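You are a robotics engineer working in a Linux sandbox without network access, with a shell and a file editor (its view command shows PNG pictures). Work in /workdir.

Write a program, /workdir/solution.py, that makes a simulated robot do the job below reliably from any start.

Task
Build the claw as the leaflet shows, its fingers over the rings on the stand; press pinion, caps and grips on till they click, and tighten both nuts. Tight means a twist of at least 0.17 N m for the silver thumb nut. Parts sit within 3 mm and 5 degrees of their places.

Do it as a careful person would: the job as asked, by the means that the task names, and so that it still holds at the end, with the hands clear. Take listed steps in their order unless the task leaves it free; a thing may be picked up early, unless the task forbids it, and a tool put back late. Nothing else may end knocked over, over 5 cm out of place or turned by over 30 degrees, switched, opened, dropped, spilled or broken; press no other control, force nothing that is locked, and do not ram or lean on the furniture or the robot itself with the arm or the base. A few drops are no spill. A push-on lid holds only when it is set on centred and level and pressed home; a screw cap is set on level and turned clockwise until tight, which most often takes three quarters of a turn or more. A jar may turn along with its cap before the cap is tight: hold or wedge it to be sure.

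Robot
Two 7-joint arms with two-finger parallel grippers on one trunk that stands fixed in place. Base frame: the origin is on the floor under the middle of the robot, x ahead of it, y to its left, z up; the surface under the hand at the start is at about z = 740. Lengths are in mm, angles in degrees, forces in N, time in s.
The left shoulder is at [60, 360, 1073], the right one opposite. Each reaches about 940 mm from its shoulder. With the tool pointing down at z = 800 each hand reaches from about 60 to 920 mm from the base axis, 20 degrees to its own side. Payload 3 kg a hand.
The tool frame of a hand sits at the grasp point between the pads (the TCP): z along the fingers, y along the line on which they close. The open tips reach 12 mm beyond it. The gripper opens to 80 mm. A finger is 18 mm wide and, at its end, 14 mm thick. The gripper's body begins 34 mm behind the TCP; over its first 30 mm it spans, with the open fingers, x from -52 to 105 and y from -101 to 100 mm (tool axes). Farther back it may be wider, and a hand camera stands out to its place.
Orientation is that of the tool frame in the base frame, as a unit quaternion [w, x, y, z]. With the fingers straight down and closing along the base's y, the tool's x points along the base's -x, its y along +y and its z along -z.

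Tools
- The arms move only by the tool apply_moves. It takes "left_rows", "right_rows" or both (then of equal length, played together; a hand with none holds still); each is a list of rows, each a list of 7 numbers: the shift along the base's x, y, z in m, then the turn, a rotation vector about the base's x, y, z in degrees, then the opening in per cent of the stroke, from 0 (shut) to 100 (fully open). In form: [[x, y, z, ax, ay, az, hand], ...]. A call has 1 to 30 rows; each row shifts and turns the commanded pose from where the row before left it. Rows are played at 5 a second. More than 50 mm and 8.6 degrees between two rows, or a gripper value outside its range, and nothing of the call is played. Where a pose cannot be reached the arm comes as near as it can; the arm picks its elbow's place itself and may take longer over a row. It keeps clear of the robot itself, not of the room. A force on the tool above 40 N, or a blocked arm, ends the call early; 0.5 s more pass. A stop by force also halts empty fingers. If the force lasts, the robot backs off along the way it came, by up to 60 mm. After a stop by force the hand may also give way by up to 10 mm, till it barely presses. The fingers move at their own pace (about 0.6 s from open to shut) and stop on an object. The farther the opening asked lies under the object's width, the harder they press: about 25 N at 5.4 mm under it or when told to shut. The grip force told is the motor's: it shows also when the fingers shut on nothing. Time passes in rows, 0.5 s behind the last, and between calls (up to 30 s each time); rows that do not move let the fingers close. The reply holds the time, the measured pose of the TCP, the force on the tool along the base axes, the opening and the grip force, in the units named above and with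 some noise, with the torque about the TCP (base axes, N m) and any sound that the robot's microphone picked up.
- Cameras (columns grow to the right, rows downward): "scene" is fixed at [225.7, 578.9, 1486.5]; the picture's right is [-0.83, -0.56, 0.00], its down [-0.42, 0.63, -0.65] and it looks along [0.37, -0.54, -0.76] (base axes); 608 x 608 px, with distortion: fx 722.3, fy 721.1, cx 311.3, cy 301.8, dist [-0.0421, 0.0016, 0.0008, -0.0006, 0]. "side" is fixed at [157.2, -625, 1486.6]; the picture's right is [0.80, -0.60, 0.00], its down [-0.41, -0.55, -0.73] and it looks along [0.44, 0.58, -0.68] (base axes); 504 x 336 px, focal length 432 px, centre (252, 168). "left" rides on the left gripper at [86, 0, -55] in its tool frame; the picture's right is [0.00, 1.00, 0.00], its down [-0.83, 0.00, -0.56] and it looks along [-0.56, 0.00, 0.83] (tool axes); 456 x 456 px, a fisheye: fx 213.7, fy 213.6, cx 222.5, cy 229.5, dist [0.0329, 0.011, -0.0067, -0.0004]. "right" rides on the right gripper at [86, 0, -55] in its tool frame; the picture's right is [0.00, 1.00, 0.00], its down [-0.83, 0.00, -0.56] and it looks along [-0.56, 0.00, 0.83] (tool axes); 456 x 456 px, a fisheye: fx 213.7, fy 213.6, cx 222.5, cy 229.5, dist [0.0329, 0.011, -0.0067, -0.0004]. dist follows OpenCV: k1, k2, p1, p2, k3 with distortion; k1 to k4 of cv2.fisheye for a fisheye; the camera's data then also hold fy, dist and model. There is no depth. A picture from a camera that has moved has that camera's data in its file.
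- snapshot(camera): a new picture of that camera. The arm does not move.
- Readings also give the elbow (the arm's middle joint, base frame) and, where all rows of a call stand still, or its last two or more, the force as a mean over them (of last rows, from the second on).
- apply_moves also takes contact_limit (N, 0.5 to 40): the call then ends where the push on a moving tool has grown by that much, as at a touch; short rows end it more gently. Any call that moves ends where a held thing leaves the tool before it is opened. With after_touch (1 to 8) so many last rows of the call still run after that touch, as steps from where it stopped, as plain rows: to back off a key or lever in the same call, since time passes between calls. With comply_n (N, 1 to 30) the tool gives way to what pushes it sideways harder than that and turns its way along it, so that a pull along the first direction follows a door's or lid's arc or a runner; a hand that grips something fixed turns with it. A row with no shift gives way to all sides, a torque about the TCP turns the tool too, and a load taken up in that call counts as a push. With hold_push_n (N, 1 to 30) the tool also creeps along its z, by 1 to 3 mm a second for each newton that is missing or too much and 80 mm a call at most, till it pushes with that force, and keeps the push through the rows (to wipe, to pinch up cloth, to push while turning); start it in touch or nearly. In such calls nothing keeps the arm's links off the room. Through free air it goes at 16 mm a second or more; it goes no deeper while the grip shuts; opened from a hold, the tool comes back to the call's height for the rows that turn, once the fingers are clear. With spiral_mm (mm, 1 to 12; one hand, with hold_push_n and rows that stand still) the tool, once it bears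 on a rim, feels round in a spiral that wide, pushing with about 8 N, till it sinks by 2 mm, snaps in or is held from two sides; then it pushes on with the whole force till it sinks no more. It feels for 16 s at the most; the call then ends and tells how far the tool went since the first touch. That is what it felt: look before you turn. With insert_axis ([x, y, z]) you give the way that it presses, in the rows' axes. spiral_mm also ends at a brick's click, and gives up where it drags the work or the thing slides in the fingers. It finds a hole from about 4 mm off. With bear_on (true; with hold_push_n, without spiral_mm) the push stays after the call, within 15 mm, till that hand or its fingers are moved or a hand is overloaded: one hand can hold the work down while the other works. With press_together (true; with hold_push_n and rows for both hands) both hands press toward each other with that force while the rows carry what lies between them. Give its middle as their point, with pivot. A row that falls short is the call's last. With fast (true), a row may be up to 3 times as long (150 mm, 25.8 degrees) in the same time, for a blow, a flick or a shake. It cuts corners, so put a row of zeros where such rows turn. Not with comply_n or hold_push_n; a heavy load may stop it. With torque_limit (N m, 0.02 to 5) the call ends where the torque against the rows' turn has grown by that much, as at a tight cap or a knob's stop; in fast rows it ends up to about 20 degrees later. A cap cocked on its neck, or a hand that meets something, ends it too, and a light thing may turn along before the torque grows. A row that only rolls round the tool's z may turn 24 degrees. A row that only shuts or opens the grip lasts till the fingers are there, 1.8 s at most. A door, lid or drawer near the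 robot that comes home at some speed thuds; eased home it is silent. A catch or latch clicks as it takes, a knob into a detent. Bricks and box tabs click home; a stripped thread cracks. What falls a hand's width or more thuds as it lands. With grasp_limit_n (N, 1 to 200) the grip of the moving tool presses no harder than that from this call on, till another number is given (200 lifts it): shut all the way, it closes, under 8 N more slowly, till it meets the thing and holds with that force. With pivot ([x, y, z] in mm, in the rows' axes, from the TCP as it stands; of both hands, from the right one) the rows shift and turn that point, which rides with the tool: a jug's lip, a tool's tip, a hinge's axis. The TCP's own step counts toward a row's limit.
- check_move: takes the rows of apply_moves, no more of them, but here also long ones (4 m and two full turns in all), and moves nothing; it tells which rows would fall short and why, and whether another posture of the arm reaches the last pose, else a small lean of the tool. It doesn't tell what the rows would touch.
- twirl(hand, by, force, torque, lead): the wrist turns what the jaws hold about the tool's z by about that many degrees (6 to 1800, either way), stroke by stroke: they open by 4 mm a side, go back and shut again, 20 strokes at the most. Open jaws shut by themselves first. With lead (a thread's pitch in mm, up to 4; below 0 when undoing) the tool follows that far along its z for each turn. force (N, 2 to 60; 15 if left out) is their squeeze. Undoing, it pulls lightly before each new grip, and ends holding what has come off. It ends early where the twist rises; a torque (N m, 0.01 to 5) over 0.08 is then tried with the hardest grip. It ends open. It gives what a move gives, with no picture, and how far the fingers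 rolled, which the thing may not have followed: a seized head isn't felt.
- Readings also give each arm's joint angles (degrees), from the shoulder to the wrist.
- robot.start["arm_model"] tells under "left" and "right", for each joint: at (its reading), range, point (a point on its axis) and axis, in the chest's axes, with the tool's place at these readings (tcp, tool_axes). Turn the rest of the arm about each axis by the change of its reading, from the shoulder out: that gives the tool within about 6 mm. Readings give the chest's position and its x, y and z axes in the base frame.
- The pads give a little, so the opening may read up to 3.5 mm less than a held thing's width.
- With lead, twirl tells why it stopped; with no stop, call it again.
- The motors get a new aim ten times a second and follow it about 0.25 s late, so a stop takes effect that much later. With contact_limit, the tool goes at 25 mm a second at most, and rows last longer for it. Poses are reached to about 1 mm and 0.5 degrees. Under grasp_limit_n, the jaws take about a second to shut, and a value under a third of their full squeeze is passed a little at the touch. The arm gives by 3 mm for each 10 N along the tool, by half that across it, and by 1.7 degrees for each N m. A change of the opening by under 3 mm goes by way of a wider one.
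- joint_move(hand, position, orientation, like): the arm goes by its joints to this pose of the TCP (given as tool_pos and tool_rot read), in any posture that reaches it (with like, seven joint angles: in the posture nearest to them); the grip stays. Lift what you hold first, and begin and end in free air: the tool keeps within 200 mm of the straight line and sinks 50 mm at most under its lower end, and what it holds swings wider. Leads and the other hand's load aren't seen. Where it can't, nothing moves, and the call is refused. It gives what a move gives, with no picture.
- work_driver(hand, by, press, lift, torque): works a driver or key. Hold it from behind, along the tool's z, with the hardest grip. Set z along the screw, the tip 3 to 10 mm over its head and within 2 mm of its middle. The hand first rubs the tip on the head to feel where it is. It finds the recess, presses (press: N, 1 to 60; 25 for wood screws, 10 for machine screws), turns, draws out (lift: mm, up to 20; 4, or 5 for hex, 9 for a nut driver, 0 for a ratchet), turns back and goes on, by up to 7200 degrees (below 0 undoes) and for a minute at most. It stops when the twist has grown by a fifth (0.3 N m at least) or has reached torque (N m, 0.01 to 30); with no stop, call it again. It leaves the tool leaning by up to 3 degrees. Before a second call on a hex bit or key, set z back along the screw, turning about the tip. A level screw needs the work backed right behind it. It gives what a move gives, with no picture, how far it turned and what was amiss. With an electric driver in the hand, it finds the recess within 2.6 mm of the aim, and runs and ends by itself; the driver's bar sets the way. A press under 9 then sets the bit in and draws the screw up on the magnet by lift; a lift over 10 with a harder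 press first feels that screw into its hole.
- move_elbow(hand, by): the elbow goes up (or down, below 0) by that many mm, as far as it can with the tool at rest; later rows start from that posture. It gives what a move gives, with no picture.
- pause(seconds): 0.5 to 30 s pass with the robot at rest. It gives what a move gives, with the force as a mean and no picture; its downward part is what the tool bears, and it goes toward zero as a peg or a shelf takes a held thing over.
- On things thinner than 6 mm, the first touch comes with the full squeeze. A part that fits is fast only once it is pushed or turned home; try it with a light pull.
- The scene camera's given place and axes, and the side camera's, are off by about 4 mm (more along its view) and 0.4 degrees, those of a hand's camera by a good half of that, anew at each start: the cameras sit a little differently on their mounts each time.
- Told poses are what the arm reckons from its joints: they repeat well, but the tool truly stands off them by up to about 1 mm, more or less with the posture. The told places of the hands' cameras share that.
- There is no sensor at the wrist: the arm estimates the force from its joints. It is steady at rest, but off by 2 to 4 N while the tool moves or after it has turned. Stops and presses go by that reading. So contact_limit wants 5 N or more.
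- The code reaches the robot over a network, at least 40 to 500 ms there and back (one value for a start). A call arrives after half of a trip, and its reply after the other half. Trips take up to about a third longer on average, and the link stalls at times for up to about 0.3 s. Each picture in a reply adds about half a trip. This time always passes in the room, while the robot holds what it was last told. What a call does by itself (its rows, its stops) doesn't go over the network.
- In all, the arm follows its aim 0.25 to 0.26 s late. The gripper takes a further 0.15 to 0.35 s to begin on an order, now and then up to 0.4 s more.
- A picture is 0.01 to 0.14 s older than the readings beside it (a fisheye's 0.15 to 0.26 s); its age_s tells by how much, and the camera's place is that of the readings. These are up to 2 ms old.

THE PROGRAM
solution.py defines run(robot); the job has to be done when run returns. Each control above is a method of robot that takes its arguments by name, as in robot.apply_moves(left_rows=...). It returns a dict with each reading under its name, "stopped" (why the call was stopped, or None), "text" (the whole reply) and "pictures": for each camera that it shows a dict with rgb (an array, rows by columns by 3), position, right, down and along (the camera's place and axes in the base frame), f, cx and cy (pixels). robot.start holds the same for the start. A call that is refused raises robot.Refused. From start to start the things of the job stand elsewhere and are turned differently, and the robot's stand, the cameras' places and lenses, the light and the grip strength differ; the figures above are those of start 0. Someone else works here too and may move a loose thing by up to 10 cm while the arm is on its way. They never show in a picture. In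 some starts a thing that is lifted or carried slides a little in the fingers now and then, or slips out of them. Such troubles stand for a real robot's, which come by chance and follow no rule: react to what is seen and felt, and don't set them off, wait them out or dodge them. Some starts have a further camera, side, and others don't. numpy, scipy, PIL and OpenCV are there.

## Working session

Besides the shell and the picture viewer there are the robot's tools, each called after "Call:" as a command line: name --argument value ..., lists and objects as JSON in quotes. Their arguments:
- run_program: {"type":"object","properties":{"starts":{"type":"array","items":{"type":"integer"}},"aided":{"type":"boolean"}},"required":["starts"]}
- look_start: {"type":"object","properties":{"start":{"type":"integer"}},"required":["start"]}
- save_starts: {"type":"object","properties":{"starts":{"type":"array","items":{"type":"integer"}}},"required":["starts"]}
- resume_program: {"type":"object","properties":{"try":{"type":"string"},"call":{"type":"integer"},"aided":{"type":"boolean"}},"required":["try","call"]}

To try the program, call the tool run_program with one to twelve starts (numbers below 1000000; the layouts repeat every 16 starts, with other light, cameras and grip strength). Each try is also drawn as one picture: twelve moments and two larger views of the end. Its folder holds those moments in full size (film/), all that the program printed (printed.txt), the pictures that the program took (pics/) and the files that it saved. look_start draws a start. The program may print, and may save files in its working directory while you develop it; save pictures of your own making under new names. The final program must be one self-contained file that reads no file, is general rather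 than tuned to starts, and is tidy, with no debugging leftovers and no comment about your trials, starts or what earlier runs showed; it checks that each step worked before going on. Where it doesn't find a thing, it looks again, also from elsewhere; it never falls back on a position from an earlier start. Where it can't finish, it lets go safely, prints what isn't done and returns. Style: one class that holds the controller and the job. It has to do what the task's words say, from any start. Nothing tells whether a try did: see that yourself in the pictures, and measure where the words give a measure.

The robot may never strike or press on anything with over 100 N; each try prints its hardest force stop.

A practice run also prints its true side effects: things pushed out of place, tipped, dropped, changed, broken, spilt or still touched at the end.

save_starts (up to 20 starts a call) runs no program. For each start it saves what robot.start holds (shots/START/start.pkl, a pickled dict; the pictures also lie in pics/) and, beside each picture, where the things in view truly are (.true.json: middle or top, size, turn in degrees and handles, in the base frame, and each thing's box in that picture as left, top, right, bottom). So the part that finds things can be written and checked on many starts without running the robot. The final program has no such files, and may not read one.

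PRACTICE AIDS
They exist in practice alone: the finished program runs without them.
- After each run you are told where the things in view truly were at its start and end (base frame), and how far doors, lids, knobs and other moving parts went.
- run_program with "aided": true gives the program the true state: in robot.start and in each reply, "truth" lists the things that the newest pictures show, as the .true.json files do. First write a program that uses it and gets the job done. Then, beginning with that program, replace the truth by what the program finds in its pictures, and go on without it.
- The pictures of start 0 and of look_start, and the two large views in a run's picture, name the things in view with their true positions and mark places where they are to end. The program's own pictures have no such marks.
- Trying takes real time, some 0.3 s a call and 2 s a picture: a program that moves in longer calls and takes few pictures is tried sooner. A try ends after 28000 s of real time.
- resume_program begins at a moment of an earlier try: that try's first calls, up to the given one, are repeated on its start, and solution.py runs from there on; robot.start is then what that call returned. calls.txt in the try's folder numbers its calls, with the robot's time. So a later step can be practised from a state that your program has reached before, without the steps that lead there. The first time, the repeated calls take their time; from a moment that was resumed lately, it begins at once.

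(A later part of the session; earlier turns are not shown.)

Call:
run_program --starts '[110,46,62,78,94,30,106,26]' --aided true

```text
start 110: the program ran to its end; ended at 1003 s after 335 calls; force stops 0; side effects: none; picture: runs/027_start110/film.png
truly, at the start (base frame, mm): claw body middle [673.0, 90.0, 775.0], turned -90.0 degrees; blue servo middle [454.0, -2.0, 758.0], turned -9.0 degrees; geared arm middle [481.0, 308.0, 752.0], turned 111.0 degrees; straight link middle [755.0, 475.0, 752.0], turned 174.0 degrees; left claw finger middle [617.0, 262.0, 755.0], turned -6.0 degrees; short brass spacer middle [823.0, 67.0, 745.0], turned -58.0 degrees; geared arm middle [523.0, 405.0, 752.0], turned 30.0 degrees; straight link middle [729.0, 189.0, 752.0], turned 96.0 degrees; right claw finger middle [731.0, 273.0, 755.0], turned -90.0 degrees; short brass spacer middle [588.0, -50.0, 749.0], turned -127.0 degrees; claw cover middle [722.0, -184.0, 754.0], turned -90.0 degrees; red pinion middle [624.0, -320.0, 748.0], turned -151.0 degrees; push-on cap middle [527.0, 210.0, 746.0], turned 25.0 degrees; push-on cap middle [478.0, 112.0, 746.0], turned -24.0 degrees; rubber grip middle [712.0, -112.0, 753.0], turned -137.0 degrees; silver thumb nut middle [583.0, -153.0, 750.0], turned 8.0 degrees
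truly, at the end (base frame, mm): claw body middle [634.0, 91.0, 775.0], turned -90.0 degrees; blue servo middle [467.0, 88.0, 750.0], turned 120.0 degrees; geared arm middle [481.0, 308.0, 752.0], turned 111.0 degrees; straight link middle [755.0, 475.0, 752.0], turned 174.0 degrees; left claw finger middle [617.0, 262.0, 755.0], turned -6.0 degrees; geared arm middle [523.0, 405.0, 752.0], turned 30.0 degrees; straight link middle [394.0, 194.0, 752.0], turned -60.0 degrees; right claw finger middle [428.0, -194.0, 751.0], turned -86.0 degrees; short brass spacer middle [588.0, -50.0, 749.0], turned -127.0 degrees; claw cover middle [722.0, -184.0, 754.0], turned -90.0 degrees; red pinion middle [409.0, -145.0, 748.0], turned -163.0 degrees; push-on cap middle [527.0, 210.0, 746.0], turned 25.0 degrees; push-on cap middle [479.0, 124.0, 746.0], turned -26.0 degrees; rubber grip middle [712.0, -112.0, 753.0], turned -137.0 degrees; silver thumb nut middle [583.0, -153.0, 750.0], turned 8.0 degrees; push-on cap middle [417.0, 133.0, 746.0], turned 43.0 degrees
Setback: the cap lies otherwise than it seemed.
Setback: the cap lies otherwise than it seemed.
Setback: dropped.
Setback: the cap lies otherwise than it seemed.
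Setback: the cap is not where it was seen.
Setback: the cap lies otherwise than it seemed.
Setback: the cap is not where it was seen.
Setback: the cap lies otherwise than it seemed.
Setback: the cap is not where it was seen.
Setback: the cap lies otherwise than it seemed.
Stopped. Not done: cap, cap, cap, cap, grip, grip, servo, arm, arm, pinion, link, link, spacer, spacer, cover, nut, nut, left finger, right finger, fingers over the rings.
Setback: dropped.
Setback: dropped.
Setback: dropped.
Setback: stopped in row 7 (right hand): the held thing left the tool; the commanded pose is now the measured one.
time limit

start 46: the program ran to its end; ended at 1001 s after 400 calls; force stops 1, the hardest at 40 N; side effects: none; picture: runs/027_start46/film.png
truly, at the start (base frame, mm): claw body middle [673.0, 90.0, 775.0], turned -90.0 degrees; blue servo middle [454.0, -2.0, 758.0], turned -9.0 degrees; geared arm middle [481.0, 308.0, 752.0], turned 111.0 degrees; straight link middle [755.0, 475.0, 752.0], turned 174.0 degrees; left claw finger middle [617.0, 262.0, 755.0], turned -6.0 degrees; short brass spacer middle [823.0, 67.0, 745.0], turned -58.0 degrees; geared arm middle [523.0, 405.0, 752.0], turned 30.0 degrees; straight link middle [729.0, 189.0, 752.0], turned 96.0 degrees; right claw finger middle [731.0, 273.0, 755.0], turned -90.0 degrees; short brass spacer middle [588.0, -50.0, 749.0], turned -127.0 degrees; claw cover middle [722.0, -184.0, 754.0], turned -90.0 degrees; red pinion middle [624.0, -320.0, 748.0], turned -151.0 degrees; push-on cap middle [527.0, 210.0, 746.0], turned 25.0 degrees; push-on cap middle [478.0, 112.0, 746.0], turned -24.0 degrees; rubber grip middle [712.0, -112.0, 753.0], turned -137.0 degrees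; silver thumb nut middle [583.0, -153.0, 750.0], turned 8.0 degrees
truly, at the end (base frame, mm): claw body middle [634.0, 91.0, 775.0], turned -90.0 degrees; blue servo middle [454.0, -2.0, 758.0], turned -9.0 degrees; geared arm middle [481.0, 308.0, 752.0], turned 111.0 degrees; straight link middle [755.0, 475.0, 752.0], turned 174.0 degrees; left claw finger middle [617.0, 262.0, 755.0], turned -6.0 degrees; short brass spacer middle [823.0, 67.0, 745.0], turned -58.0 degrees; geared arm middle [523.0, 405.0, 752.0], turned 30.0 degrees; straight link middle [729.0, 189.0, 752.0], turned 96.0 degrees; right claw finger middle [409.0, -260.0, 751.0], turned -89.0 degrees; short brass spacer middle [588.0, -50.0, 749.0], turned -127.0 degrees; claw cover middle [722.0, -184.0, 754.0], turned -90.0 degrees; red pinion middle [624.0, -320.0, 748.0], turned -151.0 degrees; push-on cap middle [527.0, 210.0, 746.0], turned 25.0 degrees; push-on cap middle [478.0, 112.0, 746.0], turned -24.0 degrees; rubber grip middle [712.0, -112.0, 753.0], turned -137.0 degrees; silver thumb nut middle [383.0, -154.0, 752.0], turned -57.0 degrees
Setback: the cap lies otherwise than it seemed.
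Setback: stopped in row 11 (left hand): the force on the tool passed its limit at 40 N (the readings are from after the stop); the commanded pose is now the measured one.
Setback: dropped.
Setback: dropped.
Setback: the cap lies otherwise than it seemed.
Setback: the cap lies otherwise than it seemed.
Setback: dropped.
Setback: the nut lies otherwise than it seemed.
Setback: the jaws find no good hold on the nut.
Setback: none.
time limit

start 62: the program ran to its end; ended at 1002 s after 383 calls; force stops 1, the hardest at 40 N; side effects: claw cap2 is still touched; picture: runs/027_start62/film.png
truly, at the start (base frame, mm): claw body middle [673.0, 90.0, 775.0], turned -90.0 degrees; blue servo middle [454.0, -1.0, 758.0], turned -9.0 degrees; geared arm middle [481.0, 308.0, 752.0], turned 111.0 degrees; straight link middle [755.0, 475.0, 752.0], turned 174.0 degrees; left claw finger middle [617.0, 263.0, 755.0], turned -6.0 degrees; geared arm middle [523.0, 406.0, 752.0], turned 30.0 degrees; straight link middle [729.0, 189.0, 752.0], turned 96.0 degrees; right claw finger middle [731.0, 273.0, 755.0], turned -90.0 degrees; short brass spacer middle [588.0, -50.0, 749.0], turned -127.0 degrees; claw cover middle [722.0, -184.0, 754.0], turned -90.0 degrees; red pinion middle [624.0, -319.0, 748.0], turned -151.0 degrees; push-on cap middle [527.0, 211.0, 746.0], turned 25.0 degrees; push-on cap middle [478.0, 112.0, 746.0], turned -24.0 degrees; rubber grip middle [712.0, -112.0, 753.0], turned -137.0 degrees; silver thumb nut middle [583.0, -153.0, 750.0], turned 8.0 degrees; push-on cap middle [520.0, 86.0, 746.0], turned 20.0 degrees
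truly, at the end (base frame, mm): claw body middle [636.0, 91.0, 775.0], turned -90.0 degrees; blue servo middle [421.0, -60.0, 758.0], turned -90.0 degrees; geared arm middle [481.0, 308.0, 752.0], turned 111.0 degrees; straight link middle [755.0, 475.0, 752.0], turned 174.0 degrees; left claw finger middle [388.0, 233.0, 751.0], turned -79.0 degrees; short brass spacer middle [823.0, 67.0, 745.0], turned -58.0 degrees; geared arm middle [523.0, 406.0, 752.0], turned 30.0 degrees; straight link middle [729.0, 189.0, 752.0], turned 96.0 degrees; right claw finger middle [458.0, -248.0, 751.0], turned -86.0 degrees; short brass spacer middle [588.0, -50.0, 749.0], turned -127.0 degrees; claw cover middle [722.0, -184.0, 754.0], turned -90.0 degrees; red pinion middle [498.0, -147.0, 748.0], turned -163.0 degrees; push-on cap middle [527.0, 211.0, 746.0], turned 25.0 degrees; push-on cap middle [478.0, 112.0, 746.0], turned -24.0 degrees; rubber grip middle [712.0, -112.0, 753.0], turned -137.0 degrees; silver thumb nut middle [583.0, -153.0, 750.0], turned 8.0 degrees
Setback: the cap lies otherwise than it seemed.
Setback: the cap lies otherwise than it seemed.
Setback: dropped.
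Setback: dropped.
Setback: dropped.
Setback: dropped.
Setback: dropped.
Setback: the grip lies otherwise than it seemed.
Setback: the jaws met something beside the grip.
Setback: stopped in row 5 (right hand): the force on the tool passed its limit at 40 N (the readings are from after the stop); the commanded pose is now the measured one.
Setback: the grip lies otherwise than it seemed.
Setback: the grip lies otherwise than it seemed.
Setback: the grip lies otherwise than it seemed.
time limit

start 78: the program ran to its end; ended at 1002 s after 368 calls; force stops 0; side effects: none; picture: runs/027_start78/film.png
truly, at the start (base frame, mm): claw body middle [673.0, 90.0, 775.0], turned -90.0 degrees; blue servo middle [454.0, -2.0, 758.0], turned -9.0 degrees; geared arm middle [481.0, 308.0, 752.0], turned 111.0 degrees; straight link middle [755.0, 475.0, 752.0], turned 174.0 degrees; left claw finger middle [617.0, 262.0, 755.0], turned -6.0 degrees; short brass spacer middle [823.0, 67.0, 745.0], turned -58.0 degrees; geared arm middle [523.0, 405.0, 752.0], turned 30.0 degrees; straight link middle [729.0, 189.0, 752.0], turned 96.0 degrees; right claw finger middle [731.0, 273.0, 755.0], turned -90.0 degrees; short brass spacer middle [588.0, -50.0, 749.0], turned -127.0 degrees; claw cover middle [722.0, -184.0, 754.0], turned -90.0 degrees; red pinion middle [624.0, -320.0, 748.0], turned -151.0 degrees; push-on cap middle [527.0, 210.0, 746.0], turned 25.0 degrees; push-on cap middle [478.0, 112.0, 746.0], turned -24.0 degrees; rubber grip middle [712.0, -112.0, 753.0], turned -137.0 degrees; silver thumb nut middle [583.0, -153.0, 750.0], turned 8.0 degrees
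truly, at the end (base frame, mm): claw body middle [635.0, 90.0, 775.0], turned -90.0 degrees; blue servo middle [454.0, -2.0, 758.0], turned -9.0 degrees; geared arm middle [481.0, 308.0, 752.0], turned 111.0 degrees; straight link middle [755.0, 475.0, 752.0], turned 174.0 degrees; left claw finger middle [427.0, -197.0, 751.0], turned -94.0 degrees; short brass spacer middle [823.0, 67.0, 745.0], turned -58.0 degrees; geared arm middle [523.0, 405.0, 752.0], turned 30.0 degrees; straight link middle [729.0, 189.0, 752.0], turned 96.0 degrees; right claw finger middle [731.0, 273.0, 755.0], turned -90.0 degrees; short brass spacer middle [588.0, -50.0, 749.0], turned -127.0 degrees; claw cover middle [722.0, -184.0, 754.0], turned -90.0 degrees; red pinion middle [624.0, -320.0, 748.0], turned -151.0 degrees; push-on cap middle [527.0, 210.0, 746.0], turned 25.0 degrees; push-on cap middle [478.0, 112.0, 746.0], turned -24.0 degrees; rubber grip middle [712.0, -112.0, 753.0], turned -137.0 degrees; silver thumb nut middle [545.0, -148.0, 752.0], turned 65.0 degrees
Setback: the cap is not where it was seen.
Setback: the cap lies otherwise than it seemed.
Setback: the cap lies otherwise than it seemed.
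Setback: dropped.
Setback: dropped.
Setback: the nut lies otherwise than it seemed.
Setback: the jaws find no good hold on the nut.
time limit

start 94: the program ran to its end; ended at 1001 s after 386 calls; force stops 0; side effects: none; picture: runs/027_start94/film.png
truly, at the start (base frame, mm): claw body middle [673.0, 90.0, 775.0], turned -90.0 degrees; blue servo middle [454.0, -1.0, 758.0], turned -9.0 degrees; geared arm middle [481.0, 308.0, 752.0], turned 111.0 degrees; straight link middle [755.0, 475.0, 752.0], turned 174.0 degrees; left claw finger middle [617.0, 263.0, 755.0], turned -6.0 degrees; short brass spacer middle [823.0, 67.0, 745.0], turned -58.0 degrees; geared arm middle [523.0, 406.0, 752.0], turned 30.0 degrees; straight link middle [729.0, 189.0, 752.0], turned 96.0 degrees; right claw finger middle [731.0, 273.0, 755.0], turned -90.0 degrees; short brass spacer middle [588.0, -50.0, 749.0], turned -127.0 degrees; claw cover middle [722.0, -184.0, 754.0], turned -90.0 degrees; red pinion middle [624.0, -319.0, 748.0], turned -151.0 degrees; push-on cap middle [527.0, 211.0, 746.0], turned 25.0 degrees; push-on cap middle [478.0, 112.0, 746.0], turned -24.0 degrees; rubber grip middle [712.0, -112.0, 753.0], turned -137.0 degrees; silver thumb nut middle [583.0, -153.0, 750.0], turned 8.0 degrees
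truly, at the end (base frame, mm): claw body middle [633.0, 90.0, 775.0], turned -90.0 degrees; blue servo middle [454.0, -1.0, 758.0], turned -9.0 degrees; geared arm middle [481.0, 308.0, 752.0], turned 111.0 degrees; straight link middle [755.0, 475.0, 752.0], turned 174.0 degrees; left claw finger middle [617.0, 263.0, 755.0], turned -6.0 degrees; short brass spacer middle [823.0, 67.0, 745.0], turned -58.0 degrees; geared arm middle [523.0, 406.0, 752.0], turned 30.0 degrees; straight link middle [729.0, 189.0, 752.0], turned 96.0 degrees; right claw finger middle [396.0, 155.0, 751.0], turned -77.0 degrees; short brass spacer middle [588.0, -50.0, 749.0], turned -127.0 degrees; claw cover middle [722.0, -184.0, 754.0], turned -90.0 degrees; red pinion middle [624.0, -319.0, 748.0], turned -151.0 degrees; push-on cap middle [527.0, 211.0, 746.0], turned 25.0 degrees; push-on cap middle [478.0, 112.0, 746.0], turned -24.0 degrees; rubber grip middle [712.0, -112.0, 753.0], turned -137.0 degrees; silver thumb nut middle [500.0, -144.0, 746.0], turned -22.0 degrees
Setback: the cap lies otherwise than it seemed.
Setback: the cap is not where it was seen.
Setback: dropped.
Setback: the jaws met something beside the right finger.
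Setback: the jaws met something beside the right finger.
Setback: the jaws did not shut on the right finger.
Setback: the jaws did not shut on the right finger.
Setback: the right finger is not where it was seen.
Setback: the jaws did not shut on the right finger.
Setback: the right finger is not where it was seen.
Stopped. Not done: right finger, cap, cap, cap, cap, grip, grip, servo, arm, arm, pinion, link, link, spacer, spacer, cover, nut, nut, left finger, fingers over the rings.
Setback: dropped.
Setback: the nut lies otherwise than it seemed.
Setback: dropped.
Setback: the jaws met something beside the grip.
Setback: the jaws met something beside the grip.
Setback: the grip lies otherwise than it seemed.
Setback: the jaws met something beside the grip.
Setback: the grip lies otherwise than it seemed.
time limit

start 30: the program ran to its end; ended at 1010 s after 421 calls; force stops 2, the hardest at 47 N; side effects: none; picture: runs/027_start30/film.png
truly, at the start (base frame, mm): claw body middle [673.0, 90.0, 775.0], turned -90.0 degrees; blue servo middle [454.0, -1.0, 758.0], turned -9.0 degrees; geared arm middle [481.0, 308.0, 752.0], turned 111.0 degrees; straight link middle [755.0, 475.0, 752.0], turned 174.0 degrees; left claw finger middle [617.0, 263.0, 755.0], turned -6.0 degrees; short brass spacer middle [823.0, 67.0, 745.0], turned -58.0 degrees; geared arm middle [523.0, 406.0, 752.0], turned 30.0 degrees; straight link middle [729.0, 189.0, 752.0], turned 96.0 degrees; right claw finger middle [731.0, 273.0, 755.0], turned -90.0 degrees; short brass spacer middle [588.0, -50.0, 749.0], turned -127.0 degrees; claw cover middle [722.0, -184.0, 754.0], turned -90.0 degrees; red pinion middle [624.0, -319.0, 748.0], turned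 -151.0 degrees; push-on cap middle [527.0, 211.0, 746.0], turned 25.0 degrees; push-on cap middle [478.0, 112.0, 746.0], turned -24.0 degrees; rubber grip middle [712.0, -112.0, 753.0], turned -137.0 degrees; silver thumb nut middle [583.0, -153.0, 750.0], turned 8.0 degrees
truly, at the end (base frame, mm): claw body middle [633.0, 91.0, 775.0], turned -89.0 degrees; blue servo middle [420.0, -59.0, 758.0], turned -91.0 degrees; geared arm middle [481.0, 308.0, 752.0], turned 111.0 degrees; straight link middle [755.0, 475.0, 752.0], turned 174.0 degrees; left claw finger middle [617.0, 263.0, 755.0], turned -6.0 degrees; short brass spacer middle [823.0, 67.0, 745.0], turned -58.0 degrees; geared arm middle [523.0, 406.0, 752.0], turned 30.0 degrees; straight link middle [729.0, 189.0, 752.0], turned 96.0 degrees; right claw finger middle [731.0, 273.0, 755.0], turned -90.0 degrees; short brass spacer middle [588.0, -50.0, 749.0], turned -127.0 degrees; claw cover middle [722.0, -184.0, 754.0], turned -90.0 degrees; red pinion middle [624.0, -319.0, 748.0], turned -151.0 degrees; push-on cap middle [527.0, 211.0, 746.0], turned 25.0 degrees; push-on cap middle [478.0, 112.0, 746.0], turned -24.0 degrees; rubber grip middle [712.0, -112.0, 753.0], turned -137.0 degrees; silver thumb nut middle [494.0, 66.0, 752.0], turned -6.0 degrees
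Setback: the cap lies otherwise than it seemed.
Setback: the cap lies otherwise than it seemed.
Setback: dropped.
Setback: the servo lies otherwise than it seemed.
Setback: dropped.
Setback: the jaws met something beside the nut.
Setback: stopped in row 6 (right hand): the force on the tool passed its limit at 40 N (the readings are from after the stop); the commanded pose is now the measured one.
Setback: stopped in row 15 (right hand): the force on the tool passed its limit at 47 N (the readings are from after the stop); the commanded pose is now the measured one.
Setback: none.
Setback: the jaws find no good hold on the nut.
Setback: none.
time limit

start 106: the program ran to its end; ended at 1000 s after 363 calls; force stops 1, the hardest at 40 N; side effects: none; picture: runs/027_start106/film.png
truly, at the start (base frame, mm): claw body middle [794.0, 34.0, 775.0], turned -90.0 degrees; blue servo middle [934.0, -275.0, 758.0], turned -76.0 degrees; geared arm middle [662.0, 420.0, 752.0], turned 24.0 degrees; straight link middle [604.0, 53.0, 752.0], turned -116.0 degrees; left claw finger middle [844.0, 244.0, 755.0], turned 84.0 degrees; short brass spacer middle [679.0, -333.0, 745.0], turned -170.0 degrees; geared arm middle [712.0, 262.0, 756.0], turned -90.0 degrees; straight link middle [700.0, 320.0, 756.0], turned 95.0 degrees; right claw finger middle [546.0, 238.0, 751.0], turned -25.0 degrees; short brass spacer middle [540.0, -214.0, 745.0], turned 80.0 degrees; claw cover middle [822.0, -234.0, 754.0], turned -90.0 degrees; red pinion middle [888.0, 168.0, 752.0], turned -113.0 degrees; push-on cap middle [794.0, 135.0, 746.0], turned -52.0 degrees; push-on cap middle [775.0, -139.0, 750.0], turned -124.0 degrees; rubber grip middle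 [788.0, 188.0, 753.0], turned 134.0 degrees; silver thumb nut middle [747.0, -322.0, 746.0], turned -108.0 degrees
truly, at the end (base frame, mm): claw body middle [755.0, 34.0, 775.0], turned -90.0 degrees; blue servo middle [934.0, -275.0, 758.0], turned -76.0 degrees; geared arm middle [662.0, 420.0, 752.0], turned 24.0 degrees; straight link middle [469.0, 149.0, 752.0], turned -60.0 degrees; left claw finger middle [392.0, 223.0, 751.0], turned -94.0 degrees; short brass spacer middle [679.0, -333.0, 745.0], turned -170.0 degrees; geared arm middle [713.0, 262.0, 756.0], turned -90.0 degrees; straight link middle [700.0, 320.0, 756.0], turned 95.0 degrees; right claw finger middle [485.0, 294.0, 747.0], turned -112.0 degrees; short brass spacer middle [540.0, -214.0, 745.0], turned 80.0 degrees; claw cover middle [822.0, -234.0, 754.0], turned -90.0 degrees; red pinion middle [540.0, -81.0, 748.0], turned 15.0 degrees; push-on cap middle [794.0, 135.0, 746.0], turned -52.0 degrees; push-on cap middle [775.0, -139.0, 750.0], turned -124.0 degrees; rubber grip middle [445.0, 66.0, 749.0], turned 158.0 degrees; silver thumb nut middle [747.0, -322.0, 746.0], turned -108.0 degrees
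Setback: the link is not where it was seen.
Setback: dropped.
Setback: the jaws met something beside the link.
Setback: the link is not where it was seen.
Setback: the left finger lies otherwise than it seemed.
Setback: dropped.
Setback: the left finger lies otherwise than it seemed.
Setback: the left finger lies otherwise than it seemed.
Setback: dropped.
Setback: the jaws met something beside the pinion.
Setback: stopped in row 4 (left hand): the force on the tool passed its limit at 40 N (the readings are from after the stop); the commanded pose is now the measured one.
Setback: the pinion lies otherwise than it seemed.
Setback: dropped.
time limit

start 26: the program ran to its end; ended at 1002 s after 326 calls; force stops 0; side effects: none; picture: runs/027_start26/film.png
truly, at the start (base frame, mm): claw body middle [794.0, 34.0, 775.0], turned -90.0 degrees; blue servo middle [934.0, -275.0, 758.0], turned -76.0 degrees; geared arm middle [662.0, 420.0, 752.0], turned 24.0 degrees; straight link middle [604.0, 53.0, 752.0], turned -116.0 degrees; left claw finger middle [844.0, 244.0, 755.0], turned 84.0 degrees; short brass spacer middle [679.0, -332.0, 745.0], turned -170.0 degrees; geared arm middle [712.0, 262.0, 756.0], turned -90.0 degrees; straight link middle [700.0, 320.0, 756.0], turned 95.0 degrees; right claw finger middle [546.0, 238.0, 751.0], turned -25.0 degrees; short brass spacer middle [540.0, -214.0, 745.0], turned 80.0 degrees; claw cover middle [822.0, -234.0, 754.0], turned -90.0 degrees; red pinion middle [888.0, 168.0, 752.0], turned -113.0 degrees; push-on cap middle [794.0, 136.0, 746.0], turned -52.0 degrees; push-on cap middle [775.0, -139.0, 750.0], turned -124.0 degrees; rubber grip middle [788.0, 188.0, 753.0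], turned 134.0 degrees; silver thumb nut middle [747.0, -322.0, 746.0], turned -108.0 degrees
truly, at the end (base frame, mm): claw body middle [756.0, 34.0, 775.0], turned -90.0 degrees; blue servo middle [525.0, -139.0, 758.0], turned -88.0 degrees; geared arm middle [496.0, 193.0, 752.0], turned -60.0 degrees; straight link middle [544.0, 94.0, 752.0], turned -113.0 degrees; left claw finger middle [418.0, 124.0, 751.0], turned -94.0 degrees; short brass spacer middle [679.0, -332.0, 745.0], turned -170.0 degrees; geared arm middle [712.0, 262.0, 756.0], turned -90.0 degrees; straight link middle [700.0, 320.0, 756.0], turned 95.0 degrees; right claw finger middle [467.0, -82.0, 751.0], turned -86.0 degrees; short brass spacer middle [540.0, -214.0, 745.0], turned 80.0 degrees; claw cover middle [822.0, -234.0, 754.0], turned -90.0 degrees; red pinion middle [888.0, 168.0, 752.0], turned -113.0 degrees; push-on cap middle [794.0, 136.0, 746.0], turned -52.0 degrees; push-on cap middle [775.0, -139.0, 750.0], turned -124.0 degrees; rubber grip middle [470.0, 21.0, 749.0], turned 155.0 degrees; silver thumb nut middle [747.0, -322.0, 746.0], turned -108.0 degrees
Setback: the link is not where it was seen.
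Setback: dropped.
Setback: the grip lies otherwise than it seemed.
Setback: dropped.
Setback: the right finger is not where it was seen.
Setback: dropped.
Setback: the cap lies otherwise than it seemed.
Setback: the cap lies otherwise than it seemed.
Setback: dropped.
Setback: dropped.
Setback: dropped.
time limit
```

```bash
cd /workdir; cat dev/dr.sh dev/lg.sh; for s in 110 46 62 78 94 30 106 26; do echo "== $s"; grep -a SETBACK runs/027_start$s/log.txt | cut -c1-90 | tr '\n' ';' | sed 's/SETBACK //g'; echo; done
```

```text
#!/bin/bash
r=$(printf %03d $1); shift
for s in ${@:-$(ls -d /workdir/runs/${r}_start* | sed 's/.*start//' | sort -n)}; do echo "== $s: $(grep -E "SETBACK|relocate|drawn|REFUSED|END|found|put down" /workdir/runs/${r}_start$s/log.txt | grep -v "SETBACK dropped" | sed -E 's/^\[([0-9]+) [0-9]+s\]/\1/; s/ SETBACK DROP/ \nDROP/; s/SETBACK (the )?/!/; s/ lies otherwise than it seemed/ other/; s/ is not where it was seen/ gone/; s/found [a-z ]*/F/; s/put down.*lean/put/; s/ above.*//; s/relocate/rel/; s/ False//; s/ True/T/; s/lean ([0-9]+)\.[0-9]*/L\1/; s/\.( |\])/\1/g; s/(rel|put) ([0-9]+)\.[0-9]*/\1 \2/' | tr -s ' ' | cut -c1-60 | tr '\n' ';' | sed 's/;DROP/\n   DROP/g')"; done
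#!/bin/bash
# lg.sh run start from to [grep]
awk -v a=$3 -v b=$4 '{n=substr($1,2)+0} n>=a&&n<=b' /workdir/runs/$(printf %03d $1)_start$2/log.txt | grep -E "${5:-.}" | sed -E 's/^\[([0-9]+) [0-9]+s\]/\1/; s/(\.[0-9])[0-9]([] ])/\1\2/g; s/-?0\. /0 /g; s/\[ +/[/g' | tr -s ' ' | cut -c1-150
== 110
[38 104s] the cap lies otherwise than it seemed;[88 227s] the cap lies otherwise than it seemed;[101 257s] OK cap;[110 276s] DROP cap;[110 276s] dropped;[133 355s] the cap lies otherwise than it seemed;[156 411s] the cap is not where it was seen;[158 443s] the cap lies otherwise than it seemed;[183 499s] the cap is not where it was seen;[185 527s] the cap lies otherwise than it seemed;[208 583s] the cap is not where it was seen;[210 616s] the cap lies otherwise than it seemed;[212 622s] GIVEUP cap;[233 674s] DROP link;[233 674s] dropped;[254 749s] OK link;[263 768s] DROP right finger;[263 768s] dropped;[287 844s] OK right finger;[296 864s] DROP pinion;[296 864s] dropped;[316 935s] OK pinion;[324 949s] stopped in row 7 (right hand): the held thing left the tool; the comman;
== 46
[39 101s] the cap lies otherwise than it seemed;[50 131s] stopped in row 11 (left hand): the force on the tool passed its limit at;[104 255s] OK cap;[114 278s] DROP right finger;[114 278s] dropped;[138 356s] OK right finger;[147 376s] DROP cap;[147 376s] dropped;[158 425s] the cap lies otherwise than it seemed;[174 471s] the cap lies otherwise than it seemed;[186 496s] OK cap;[195 514s] DROP nut;[195 514s] dropped;[261 694s] the nut lies otherwise than it seemed;[318 810s] the jaws find no good hold on the nut;[374 939s] none;
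== 62
[38 98s] the cap lies otherwise than it seemed;[63 158s] the cap lies otherwise than it seemed;[76 186s] OK cap;[85 206s] DROP left finger;[85 206s] dropped;[105 278s] OK left finger;[115 302s] DROP pinion;[115 302s] dropped;[135 371s] OK pinion;[144 387s] DROP servo;[144 387s] dropped;[166 459s] OK servo;[177 482s] DROP right finger;[177 482s] dropped;[211 585s] OK right finger;[222 611s] DROP grip;[222 611s] dropped;[233 663s] the grip lies otherwise than it seemed;[250 699s] the jaws met something beside the grip;[255 712s] stopped in row 5 (right hand): the force on the tool passed its limit a;[327 873s] the grip lies otherwise than it seemed;[343 915s] the grip lies otherwise than it seemed;[363 960s] the grip lies otherwise than it seemed;[375 987s] OK grip;
== 78
[43 116s] the cap is not where it was seen;[65 200s] the cap lies otherwise than it seemed;[68 210s] the cap lies otherwise than it seemed;[80 239s] OK cap;[90 270s] DROP left finger;[90 270s] dropped;[115 359s] OK left finger;[124 378s] DROP nut;[124 378s] dropped;[193 566s] the nut lies otherwise than it seemed;[252 693s] the jaws find no good hold on the nut;
== 94
[38 96s] the cap lies otherwise than it seemed;[71 165s] the cap is not where it was seen;[83 213s] OK cap;[92 231s] DROP right finger;[92 231s] dropped;[115 305s] the jaws met something beside the right finger;[127 333s] the jaws met something beside the right finger;[134 360s] the jaws did not shut on the right finger;[142 374s] the jaws did not shut on the right finger;[152 391s] the right finger is not where it was seen;[158 432s] the jaws did not shut on the right finger;[168 449s] the right finger is not where it was seen;[169 482s] GIVEUP right finger;[179 501s] DROP nut;[179 501s] dropped;[221 604s] the nut lies otherwise than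 it seemed;[233 628s] OK nut;[244 656s] DROP grip;[244 656s] dropped;[270 731s] the jaws met something beside the grip;[289 771s] the jaws met something beside the grip;[351 907s] the grip lies otherwise than it seemed;[368 945s] the jaws met something beside the grip;[384 991s] the grip lies otherwise than it seemed;
== 30
[38 100s] the cap lies otherwise than it seemed;[89 221s] the cap lies otherwise than it seemed;[102 251s] OK cap;[113 273s] DROP servo;[113 273s] dropped;[141 364s] the servo lies otherwise than it seemed;[152 390s] OK servo;[161 407s] DROP nut;[161 407s] dropped;[184 478s] the jaws met something beside the nut;[189 491s] stopped in row 6 (right hand): the force on the tool passed its limit a;[247 628s] stopped in row 15 (right hand): the force on the tool passed its limit ;[304 738s] none;[361 865s] the jaws find no good hold on the nut;[420 994s] none;
== 106
[67 181s] OK grip;[75 196s] the link is not where it was seen;[84 243s] DROP link;[84 243s] dropped;[107 314s] the jaws met something beside the link;[127 358s] the link is not where it was seen;[138 412s] OK link;[141 422s] the left finger lies otherwise than it seemed;[152 446s] DROP left finger;[152 446s] dropped;[180 538s] the left finger lies otherwise than it seemed;[183 543s] the left finger lies otherwise than it seemed;[195 568s] OK left finger;[215 620s] DROP pinion;[215 620s] dropped;[305 836s] the jaws met something beside the pinion;[311 850s] stopped in row 4 (left hand): the force on the tool passed its limit at;[326 889s] the pinion lies otherwise than it seemed;[340 922s] OK pinion;[349 942s] DROP right finger;[349 942s] dropped;
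== 26
[45 115s] the link is not where it was seen;[64 192s] OK grip;[73 224s] DROP grip;[73 224s] dropped;[84 276s] the grip lies otherwise than it seemed;[109 347s] OK grip;[118 366s] DROP right finger;[118 366s] dropped;[150 464s] the right finger is not where it was seen;[162 517s] OK right finger;[172 545s] DROP cap;[172 545s] dropped;[185 597s] the cap lies otherwise than it seemed;[200 640s] the cap lies otherwise than it seemed;[212 665s] OK cap;[221 686s] DROP left finger;[221 686s] dropped;[246 771s] OK left finger;[255 789s] DROP arm;[255 789s] dropped;[275 860s] OK arm;[298 916s] DROP servo;[298 916s] dropped;[319 987s] OK servo;
```

```bash
cd /workdir && for s in "46 30 104" "110 30 101" "30 30 102" "78 30 80" "94 30 83"; do set -- $s; echo "== $1"; dev/lg.sh 27 $1 $2 $3; done
```

```text
== 46
36 mount right [1.1 0.8 0 0.2 0.2 -0.1] offset [0.0 0.4 -0.5]
36 ===== 0 cap
36 pick cap right cost 11.6 at [825. -63. 740.] grasp [0 0 16.4] tool [3. -15. 12.] open 10 10
39 loose [-4.7 0.5 6.4 3.3 89.9 -3.3] 0.6 0.5
39 SETBACK the cap lies otherwise than it seemed
40 ===== 0 cap
40 relocate inf
40 pick cap left cost 0.5 at [518. 86. 740.] grasp [0 0 14.5] tool [0 0 -30.] open 10 -13
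43 loose [1.0 0.1 0 0 0 0 ] 0.6 0.59
45 loose [0.1 0.0 0 0 0 0 ] 0.6 0.68
47 shut [0.5 -0.3 0.2 -0.0 0.3 -0.2] w 11.8
50 STOPPED stopped in row 11 (left hand): the force on the tool passed its limit at 40 N (the readings are from after the stop); the commanded pose is
50 SETBACK stopped in row 11 (left hand): the force on the tool passed its limit at 40 N (the readings are from after the stop); the commanded pose is
53 put down [510 -135. 740.] lean 0.0 above -0.2
56 ===== 0 cap
56 relocate inf
59 stand [0.0 -0.1 0.1] z -0.1 0.69
62 drawn [-40.0 0.1 0.1] 4.6
65 stand [0.8 0.7 -0.0] z -0.1 0.65
65 pick cap right cost 115.7 at [820 -62. 746.] grasp [-8.7 0 7. ] tool [-1. -15. -4.] open 10 -13
69 loose [0 -0.3 0.4 0.2 0 0 ] 0.6 0.52
71 loose [0 0.3 0.2 1.0 0 0 ] 0.7 0.57
73 shut [0.0 -0.0 0.1 -0.3 -0.0 0.3] w 11.8
77 put down [466. -146. 746.] lean 90.0 above -0.4
79 relocate inf
79 pick cap right cost 54.5 at [466. -146. 746.] grasp [-11.9 0 7. ] tool [-8. -29. -15.] open 10 -13
82 loose [0 0.8 0.0 0.0 0 0 ] 0.5 0.45
84 loose [0 0.1 0.2 0.3 0 0 ] 0.4 0.36
86 shut [-0.2 0.2 -0.1 0.0 0.3 -0.0] w 11.8
90 put down [461. -144. 746.] lean 12.5 above 0.1
92 pick cap right cost 3.2 at [460 -145. 740.] grasp [0 0 14.5] tool [0 0 69.] open 10 10
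95 loose [-2.7 1.4 0 0 0 0 ] 0.5 0.58
97 loose [-0.3 -0.1 0 0 0 0 ] 0.6 0.6
99 shut [0.3 0.2 -0.0 -0.0 -0.0 0.0] w 12.2
102 put down [460 -145. 740.] lean 0.0 above -0.1
104 SETBACK OK cap
104 ===== 0 right finger
104 pick right finger left cost 3.0 at [681. 260 744.] grasp [50 9.4 13.3] tool [0 0 11.] open 10 10
== 110
35 mount right [-1.4 1.5 -0.1 0.1 0.1 -0.0] offset [0.4 0.4 0.4]
35 found spacer [822. 67. 745.] 0.2 0.2 lean 0.0
35 ===== 0 cap
35 pick cap right cost 11.7 at [826. -62. 740.] grasp [0 0 16.4] tool [3. -15. 12.] open 10 10
38 loose [-4.7 0.3 6.4 4.1 89.9 -4.1] 0.6 0.51
38 SETBACK the cap lies otherwise than it seemed
39 ===== 0 cap
39 relocate inf
39 pick cap left cost 0.5 at [518. 85. 740.] grasp [0 0 14.5] tool [0 0 -30.] open 10 -13
42 loose [1.4 0.0 0 0 0 0 ] 0.7 0.74
44 loose [0.2 0.0 0 0 0 0 ] 0.6 0.63
46 shut [-0.1 -0.6 -0.3 0.2 0.1 -0.3] w 12.1
49 put down [455. 155. 740.] lean 0.0 above 0.5
53 stand [-0.2 -0.5 0.1] z 0.0 0.64
56 drawn [-39.7 0.6 -0.0] 4.3
59 stand [1.2 0.6 -0.1] z 0.1 0.66
59 pick cap right cost 116.1 at [821. -62. 746.] grasp [-8.7 0 7. ] tool [-1. -15. -5.] open 10 -13
63 loose [0 0.1 -0.2 1.3 0 0 ] 0.6 0.5
65 loose [0 -0.3 0.6 -1.7 0 0 ] 0.7 0.59
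67 shut [-0.2 0.2 0.0 0.0 -0.0 0.1] w 11.9
71 put down [516. -136. 746.] lean 90.0 above 0.6
73 relocate inf
73 pick cap right cost 54.4 at [516. -136. 746.] grasp [-11.9 0 7. ] tool [-8. -29. -15.] open 10 -13
76 loose [0 2.7 -1.1 -0.5 0 0 ] 0.6 0.49
78 loose [0 -0.4 -1.6 0.0 0 0 ] 0.4 0.34
80 shut [-0.6 0.3 -0.5 -0.0 0.0 0.0] w 11.9
84 put down [511. -134. 746.] lean 12.5 above 0.49
86 pick cap right cost 3.1 at [510 -135. 740.] grasp [0 0 14.5] tool [0 0 69.] open 10 10
88 loose [-13.3 -5. 6.4 -36.2 84.6 36.2] 0.4 0.3
88 SETBACK the cap lies otherwise than it seemed
89 ===== 0 cap
89 pick cap left cost 2.0 at [455. 155. 740.] grasp [0 0 14.5] tool [0 0 -69.] open 10 10
92 loose [-0.0 0.2 0 0 0 0 ] 0.5 0.52
94 loose [0.3 -0.2 0 0 0 0 ] 0.5 0.56
96 shut [0.1 -0.1 0.1 -0.1 -0.2 0.1 ] w 11.9
99 put down [405. 145. 740.] lean 0.0 above 0.1
101 SETBACK OK cap
101 ===== 0 cap
101 pick cap left cost 2.0 at [405. 145. 740.] grasp [0 0 14.5] tool [0 0 -75.] open 10 10
== 30
35 mount right [0.4 1.6 -1.5 -0.1 0.4 0.1] offset [0.0 -0.0 0.2 ]
35 ===== 0 cap
35 pick cap right cost 11.7 at [826. -63. 740.] grasp [0 0 16.4] tool [3. -15. 12.] open 10 10
38 loose [-5.5 0.4 6.4 5.2 89.8 -5.2] 0.6 0.54
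38 SETBACK the cap lies otherwise than it seemed
39 ===== 0 cap
39 relocate inf
39 pick cap left cost 0.5 at [519. 85. 740.] grasp [0 0 14.5] tool [0 0 -30.] open 10 -13
42 loose [0.5 0.1 0 0 0 0 ] 0.5 0.53
44 loose [0.7 -0.2 0 0 0 0 ] 0.6 0.66
46 shut [0 -0.1 -0.4 -0.1 0.2 0.0] w 12.0
49 put down [455. 155. 740.] lean 0.0 above -0.2
54 stand [0.1 -0.5 0 ] z 0.1 0.67
57 drawn [-40.1 0.6 -0.1] 4.4
60 stand [0.1 0.1 0.6] z 0.0 0.65
60 pick cap right cost 116.0 at [820 -63. 746.] grasp [-8.7 0 7. ] tool [-2. -15. -7.] open 10 -13
63 loose [0 0.0 0.3 -2. 0 0 ] 0.6 0.47
65 loose [0 0.0 0.2 1.7 0 0 ] 0.6 0.49
67 shut [0.6 0.4 0.0 0.0 -0.0 -0.0] w 11.7
71 put down [516. -136. 746.] lean 90.0 above 0.2
73 relocate inf
73 pick cap right cost 54.4 at [516. -136. 746.] grasp [-11.9 0 7. ] tool [-8. -29. -15.] open 10 -13
77 loose [0 -1.1 -0.5 -0.4 0 0 ] 0.5 0.4
79 loose [0 0.2 -0.4 0.6 0 0 ] 0.4 0.37
81 shut [0.4 -0.2 -0.1 0.2 -0.2 -0.3] w 12.0
85 put down [511. -134. 746.] lean 12.5 above 0.48
87 pick cap right cost 3.1 at [510 -135. 740.] grasp [0 0 14.5] tool [0 0 69.] open 10 10
89 loose [-4.6 1.3 6.4 116.9 19.6 -116.9] 0.5 0.41
89 SETBACK the cap lies otherwise than it seemed
90 ===== 0 cap
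90 pick cap left cost 2.0 at [455. 155. 740.] grasp [0 0 14.5] tool [0 0 -69.] open 10 10
93 loose [-0.0 -1.0 0 0 0 0 ] 0.4 0.45
95 loose [0.8 -0.0 0 0 0 0 ] 0.5 0.54
97 shut [-0.1 -0.3 -0.0 0.1 -0.2 -0.0] w 12.0
100 put down [405. 145. 740.] lean 0.0 above 0.7
102 SETBACK OK cap
102 ===== 0 servo
102 pick servo right cost 5.9 at [454. 4. 740.] grasp [15.5 0 33. ] tool [0 0 81.] open 10 2.4
== 78
34 mount right [1.8 2.0 -0.2 -0.2 0.3 -0.1] offset [0.2 0.8 0.3]
34 found spacer [822. 67. 745.] 0.2 0.2 lean 0.0
34 ===== 0 cap
34 pick cap right cost 11.7 at [825. -63. 740.] grasp [0 0 16.4] tool [3. -15. 12.] open 10 10
37 loose [-4.4 -6.3 0 0 0 0 ] 0.0 0.0
43 gone []
43 stock {'cap': 1} (740.0,)
43 SETBACK the cap is not where it was seen
43 ===== 0 cap
43 relocate inf
43 pick cap left cost 0.5 at [519. 86. 740.] grasp [0 0 14.5] tool [0 0 -30.] open 10 -13
46 loose [0.6 0.4 0 0 0 0 ] 0.7 0.72
48 loose [0.5 -0.2 0 0 0 0 ] 0.6 0.67
50 shut [-0.0 -0.2 -0.3 -0.1 0.0 -0.2] w 11.9
53 put down [455. 155. 740.] lean 0.0 above 0.1
57 stand [0.0 -0.2 0.0] z 0.2 0.65
60 drawn [-40.0 0.3 -0.2] 4.3
63 stand [1.4 -0.2 0.1] z 0.0 0.68
63 pick cap left cost 15.3 at [831. 30 740.] grasp [0 0 17.4] tool [3. -30 -174.] open 10 -13
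65 loose [4.3 -3.7 6.4 -90.0 53.0 90.0] 0.5 0.43
65 SETBACK the cap lies otherwise than it seemed
66 ===== 0 cap
66 relocate inf
66 pick cap left cost 129.8 at [835. 26. 746.] grasp [-9.7 0 7. ] tool [-26. -15. -61.] open 3.6 -13
68 loose [0 1.1 12.0 0 -179.4 13.8] 0.6 0.16
68 SETBACK the cap lies otherwise than it seemed
69 ===== 0 cap
69 pick cap left cost 2.0 at [455. 155. 740.] grasp [0 0 14.5] tool [0 0 -69.] open 10 10
71 loose [-0.2 -0.1 0 0 0 0 ] 0.5 0.49
73 loose [0.1 -0.2 0 0 0 0 ] 0.5 0.58
75 shut [-0.4 -0.2 -0.4 -0.0 -0.0 -0.2] w 12.2
78 put down [405. 145. 740.] lean 0.0 above 0.2
80 SETBACK OK cap
80 ===== 0 left finger
80 pick left finger left cost 4.2 at [598. 215. 744.] grasp [50 -9.5 13.3] tool [0 0 73.] open 10 10
== 94
35 mount right [-1.6 -2.2 6.0 -0.1 0.1 0.0] offset [0.1 0.0 -0.3]
35 found spacer [822. 66. 745.] 0.2 0.2 lean 0.0
35 ===== 0 cap
35 pick cap right cost 11.7 at [826. -63. 740.] grasp [0 0 16.4] tool [3. -15. 12.] open 10 10
38 loose [5.0 -0.2 6.4 -123.5 7.8 123.5] 0.7 0.52
38 SETBACK the cap lies otherwise than it seemed
39 ===== 0 cap
39 relocate inf
39 pick cap left cost 0.5 at [518. 85. 740.] grasp [0 0 14.5] tool [0 0 -30.] open 10 -13
42 loose [1.3 0.7 0 0 0 0 ] 0.6 0.61
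44 loose [0.4 0.0 0 0 0 0 ] 0.6 0.62
46 shut [0.1 0.6 0.2 -0.0 -0.2 -0.3] w 12.0
49 put down [455. 155. 740.] lean 0.0 above -0.3
54 stand [0.0 -0.3 0.0] z 0.2 0.61
57 drawn [-40.0 0.4 -0.2] 4.5
60 stand [-0.2 -0.2 0.3] z -0.0 0.61
60 pick cap right cost 55.9 at [831. -63. 746.] grasp [-9.5 0 7. ] tool [-3. -25. -7.] open 10 -13
63 loose [0 -0.1 0.0 -2.9 0 0 ] 0.7 0.5
65 loose [-1.0 -0.7 4.1 -0.8 1.3 -25.3] 0.1 0.0
71 gone []
71 stock {'cap': 1} (740.0,)
71 found cap [843. -115. 746.] 0.5 0.4 lean 90.0
71 SETBACK the cap is not where it was seen
71 ===== 0 cap
71 pick cap left cost 2.0 at [455. 155. 740.] grasp [0 0 14.5] tool [0 0 -69.] open 10 10
74 loose [-0.5 -0.0 0 0 0 0 ] 0.5 0.52
76 loose [0.6 0.1 0 0 0 0 ] 0.6 0.6
78 shut [0.0 -0.2 -0.0 0.0 -0.3 -0.3] w 12.0
81 put down [405. 145. 740.] lean 0.0 above -0.4
83 SETBACK OK cap
83 ===== 0 right finger
83 pick right finger left cost 3.0 at [681. 259. 744.] grasp [50 9.4 13.3] tool [0 0 10.] open 10 10
```

```bash
cd /workdir; cat dev/cl.py dev/pv.py dev/t24.py; cd dev; python cl.py 27 46 46 53 j; python cl.py 27 62 249 256 j; python cl.py 27 30 183 190 j;  python cl.py 27 30 244 248 j; python cl.py 27 106 304 312 j
```

```text
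from lib import *
# cl.py RUN ST A B : calls
run,st,a,b=map(int,sys.argv[1:5]); C=calls(run,st)
for c in C:
    if a<=c['n']<=b and c['name'] not in('keep','snapshot','start'):
        r=c['reply']; hs=[h for h in HANDS if h+'_rows' in c['args'] or c['args'].get('hand')==h]
        for h in hs:
            rows=np.array(c['args'].get(h+'_rows',[[0]*7])); o={k:v for k,v in c['args'].items() if 'rows' not in k and k!='hand'}
            print(c['n'],h[0],len(rows),(rows[:,:6].sum(0)*[1e3,1e3,1e3,1,1,1]).round(1),*o.values(),'->',coordinates(h,toolof(r,h)).round(1),'F',np.round(r[h+'_wrist_force']),'w',r[h+'_gripper_width'],*([np.round(r[h+'_joint angles'])] if len(sys.argv)>5 else []),r.get('heard') or '',(r['stopped'] or '')[:20])
# pv.py RUN ST n... : tiles of the program's pictures
import sys,glob,cv2,numpy as np
from cam import out
run,st=sys.argv[1:3]; ims=[]
for n in sys.argv[3:]:
    f=glob.glob(f'/workdir/runs/{int(run):03d}_start{st}/pics/{int(n):03d}_*.png')[0]
    im=cv2.imread(f)[...,::-1].copy(); cv2.putText(im,f.split('/')[-1],(2,14),0,0.5,(255,0,255)); ims.append(im)
while len(ims)%3: ims.append(ims[0]*0)
out(np.vstack([np.hstack(ims[i:i+3]) for i in range(0,len(ims),3)]))
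from lib import *
C=calls(int(sys.argv[1]),int(sys.argv[2])); V=views_of(C)
L=[(c['n'],c['thing']) for c in C if c.get('tag')=='loose' and c['thing'][0]==sys.argv[3]]
ims=[]
for n,(k,p,s) in L[-16:]:
    v=V(n); ims.append(show(v,[(SHAPES[k],p)],pad=30,text=f'{n} {s:.2f} {p[:3,3].round()}',size=250))
tiles(ims)
46 l 7 [  0.5  -0.1 -22.    0.2  -0.3  -0.2] 14 -> [520.1  86.  754.   -0.2  -0.3 -30.3] F [-1. -0.  0.] w 22.8 [ 14.  34.  14. 127. -22.  21.  16.]  
47 l 2 [0. 0. 0. 0. 0. 0.] 200 -> [520.1  86.  754.   -0.2  -0.3 -30.3] F [-1. -1.  0.] w 11.8 [ 14.  34.  14. 127. -22.  21.  16.]  
48 l 4 [ 0.  0. 25.  0.  0. -0.] -> [520.   85.9 778.8  -0.2  -0.3 -30.3] F [-1. -1. -0.] w 11.8 [ 13.  30.  16. 128. -20.  23.  15.]  
49 l 15 [-64.9  68.5  15.2   0.3   0.2 -44.7] -> [455.  154.7 794.2   0.4  -0.3 -74.8] F [-1.  0.  0.] w 11.8 [  3.  19.  20. 146. -24.  17. -29.]  
50 l 11 [  0.1  -0.3 -40.2  -0.4   0.3  -0.2] 14 -> [455.4 154.4 754.1  -0.1  -0.1 -74.8] F [ 1. -1.  1.] w 11.8 [  8.  26.  14. 143. -30.  12. -25.]  stopped in row 11 (l
51 l 2 [0. 0. 0. 0. 0. 0.] 200 -> [455.4 154.5 754.1  -0.1  -0.1 -74.8] F [ 1. -1.  1.] w 11.8 [  8.  26.  14. 143. -30.  12. -25.]  
52 l 17 [  54.6 -290.1   39.9    0.1    0.1  -15.2] -> [ 509.2 -135.1  793.9    0.     0.2  -90.2] F [-1. -0.  1.] w 11.8 [ 24.  47.  26.  97. -28.  43. -26.]  
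53 l 10 [  0.8  -0.5 -39.9  -0.   -0.2   0.2] 14 -> [ 510.8 -135.6  753.8   -0.    -0.3  -90.1] F [-0. -2. -1.] w 11.8 [ 26.  52.  24.  95. -30.  40. -25.]  
249 r 10 [-29.9  94.5   0.   -0.1  -0.   -0.1] -> [445.5 111.4 920.2   0.   -0.    0. ] F [-5.  2.  2.] w 80.0 [ 56.  21.  -6. 114.   3.  45.  49.]  
251 r 26 [  3.9 -56.9 -97.2  31.8   1.3 140.7] -> [449.1  54.1 822.4  11.7  15.7 143.5] F [-2. -2. -1.] w 54.0 [  20.   30.   24.  120.   12.   36. -113.]  
253 r 6 [  0.2   0.4 -42.9  -0.4  -0.4  -0.7] -> [449.7  54.8 779.8  11.7  15.5 142.6] F [-3. -2.  0.] w 54.0 [  21.   36.   22.  119.   11.   32. -112.]  
255 r 6 [  3.2   4.7 -16.6 -21.9  16.7  -0.2] 14 -> [449.7  62.2 773.1  -2.5  26.2 139.7] F [-4. -0.  3.] w 54.0 [  29.   43.   15.  102.    6.   57. -102.]  stopped in row 5 (ri
256 r 7 [ 0.  0. 45.  0. -0. -0.] -> [449.9  62.1 817.1  -2.6  26.5 139.5] F [-0.  3.  1.] w 54.0 [  28.   38.   16.  103.    7.   62. -101.]  
183 r 10 [-29.8  94.8  -0.1  -0.   -0.    0.1] -> [484.6 109.2 919.7   0.   -0.   -0.1] F [0. 3. 1.] w 80.1 [ 69.  26. -23. 108.  14.  48.  39.]  
185 r 18 [  8.8 -45.4 -90.5  -0.8  -9.5  79.9] -> [493.5  63.6 829.3   4.2  -6.5  80.2] F [0. 0. 0.] w 33.8 [ 53.  29.  -8. 120.   5.  23. -39.]  
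187 r 6 [ -0.2  -0.3 -43.    1.5  -0.4   2.9] -> [493.1  63.  786.5   6.   -6.8  82.8] F [-0.  0.  2.] w 33.8 [ 50.  34.  -5. 120.   7.  17. -43.]  
189 r 7 [  3.9   1.5 -23.2  -3.3  18.3   2.2] 14 -> [496.7  64.6 774.1   3.2   7.8  84. ] F [-4. -1.  2.] w 36.1 [ 41.  39.   2. 109.  11.  36. -50.]  stopped in row 6 (ri
190 r 7 [ 0.  0. 45. -0. -0.  0.] -> [497.6  64.2 817.2   3.2   8.   83.8] F [ 0.  1. -2.] w 34.6 [ 41.  34.   2. 110.  10.  40. -49.]  
246 l 9 [-240.1  -79.7   64.2   -0.1    0.     0.2] -> [ 479.9  399.7 1000.1    0.1   -0.1   -0.2] F [-0.  1. -1.] w 80.1 [-24. -17.  18. 148.   7.  49. -11.]  
247 r 22 [-371.2 -552.1 -113.4   -0.1   -0.1   12.1] -> [ 454.5 -389.   883.    -0.1   -0.5   10.2] F [ 1.  6. -1.] w 33.8 [  6.  -4. -11. 158.  -2.  26. -13.]  stopped in row 15 (r
248 r 6 [ 25.5 -11.  116.8   0.1   0.5 -10.2] -> [ 479.9 -400.5  999.6    0.1   -0.3   -0.5] F [ 0.  3. -0.] w 33.8 [  4. -16.  -9. 148.  -3.  48.  -3.]  
304 l 10 [-30.2  95.3  -0.4   0.   -0.1  -0.3] -> [510.8 142.4 919.3   0.   -0.   -0.3] F [-2.  3. -1.] w 79.9 [ 64.   7. -38. 137.   7.  38.  20.]  
306 l 1 [0. 0. 0. 0. 0. 0.] 300 -> [510.8 142.4 919.4   0.   -0.   -0.2] F [-2.  3. -2.] w 79.9 [ 64.   7. -38. 137.   7.  38.  20.]  
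307 l 14 [ 12.2 -45.2 -91.7 -16.8 -27.5 -37.7] -> [522.4  96.7 828.1 -23.6 -19.7 -39.5] F [-1. -1. -0.] w 33.7 [  38.   22.   -2.  130.  109.    8. -111.]  
309 l 8 [  2.3   5.6 -44.6 -23.   15.5 -12.8] -> [524.4 103.  783.5 -47.7   0.6 -45.7] F [-1. -1. -2.] w 33.7 [  23.   30.   -3.  128.   89.   46. -105.]  
311 l 7 [  2.6  -2.7 -23.3  -1.7   3.2  -5.1] 14 -> [526.1 101.2 775.7 -48.4   3.4 -47.1] F [-0.  2. -1.] w 33.7 [  23.   32.   -3.  126.   86.   48. -104.]  stopped in row 4 (le
312 l 7 [ 0.  0. 45.  0. -0.  0.] -> [526.5 101.2 819.3 -48.3   3.9 -47.5] F [-0.  1. -2.] w 33.7 [ 23.  26.  -4. 129.  82.  49. -98.]  
```

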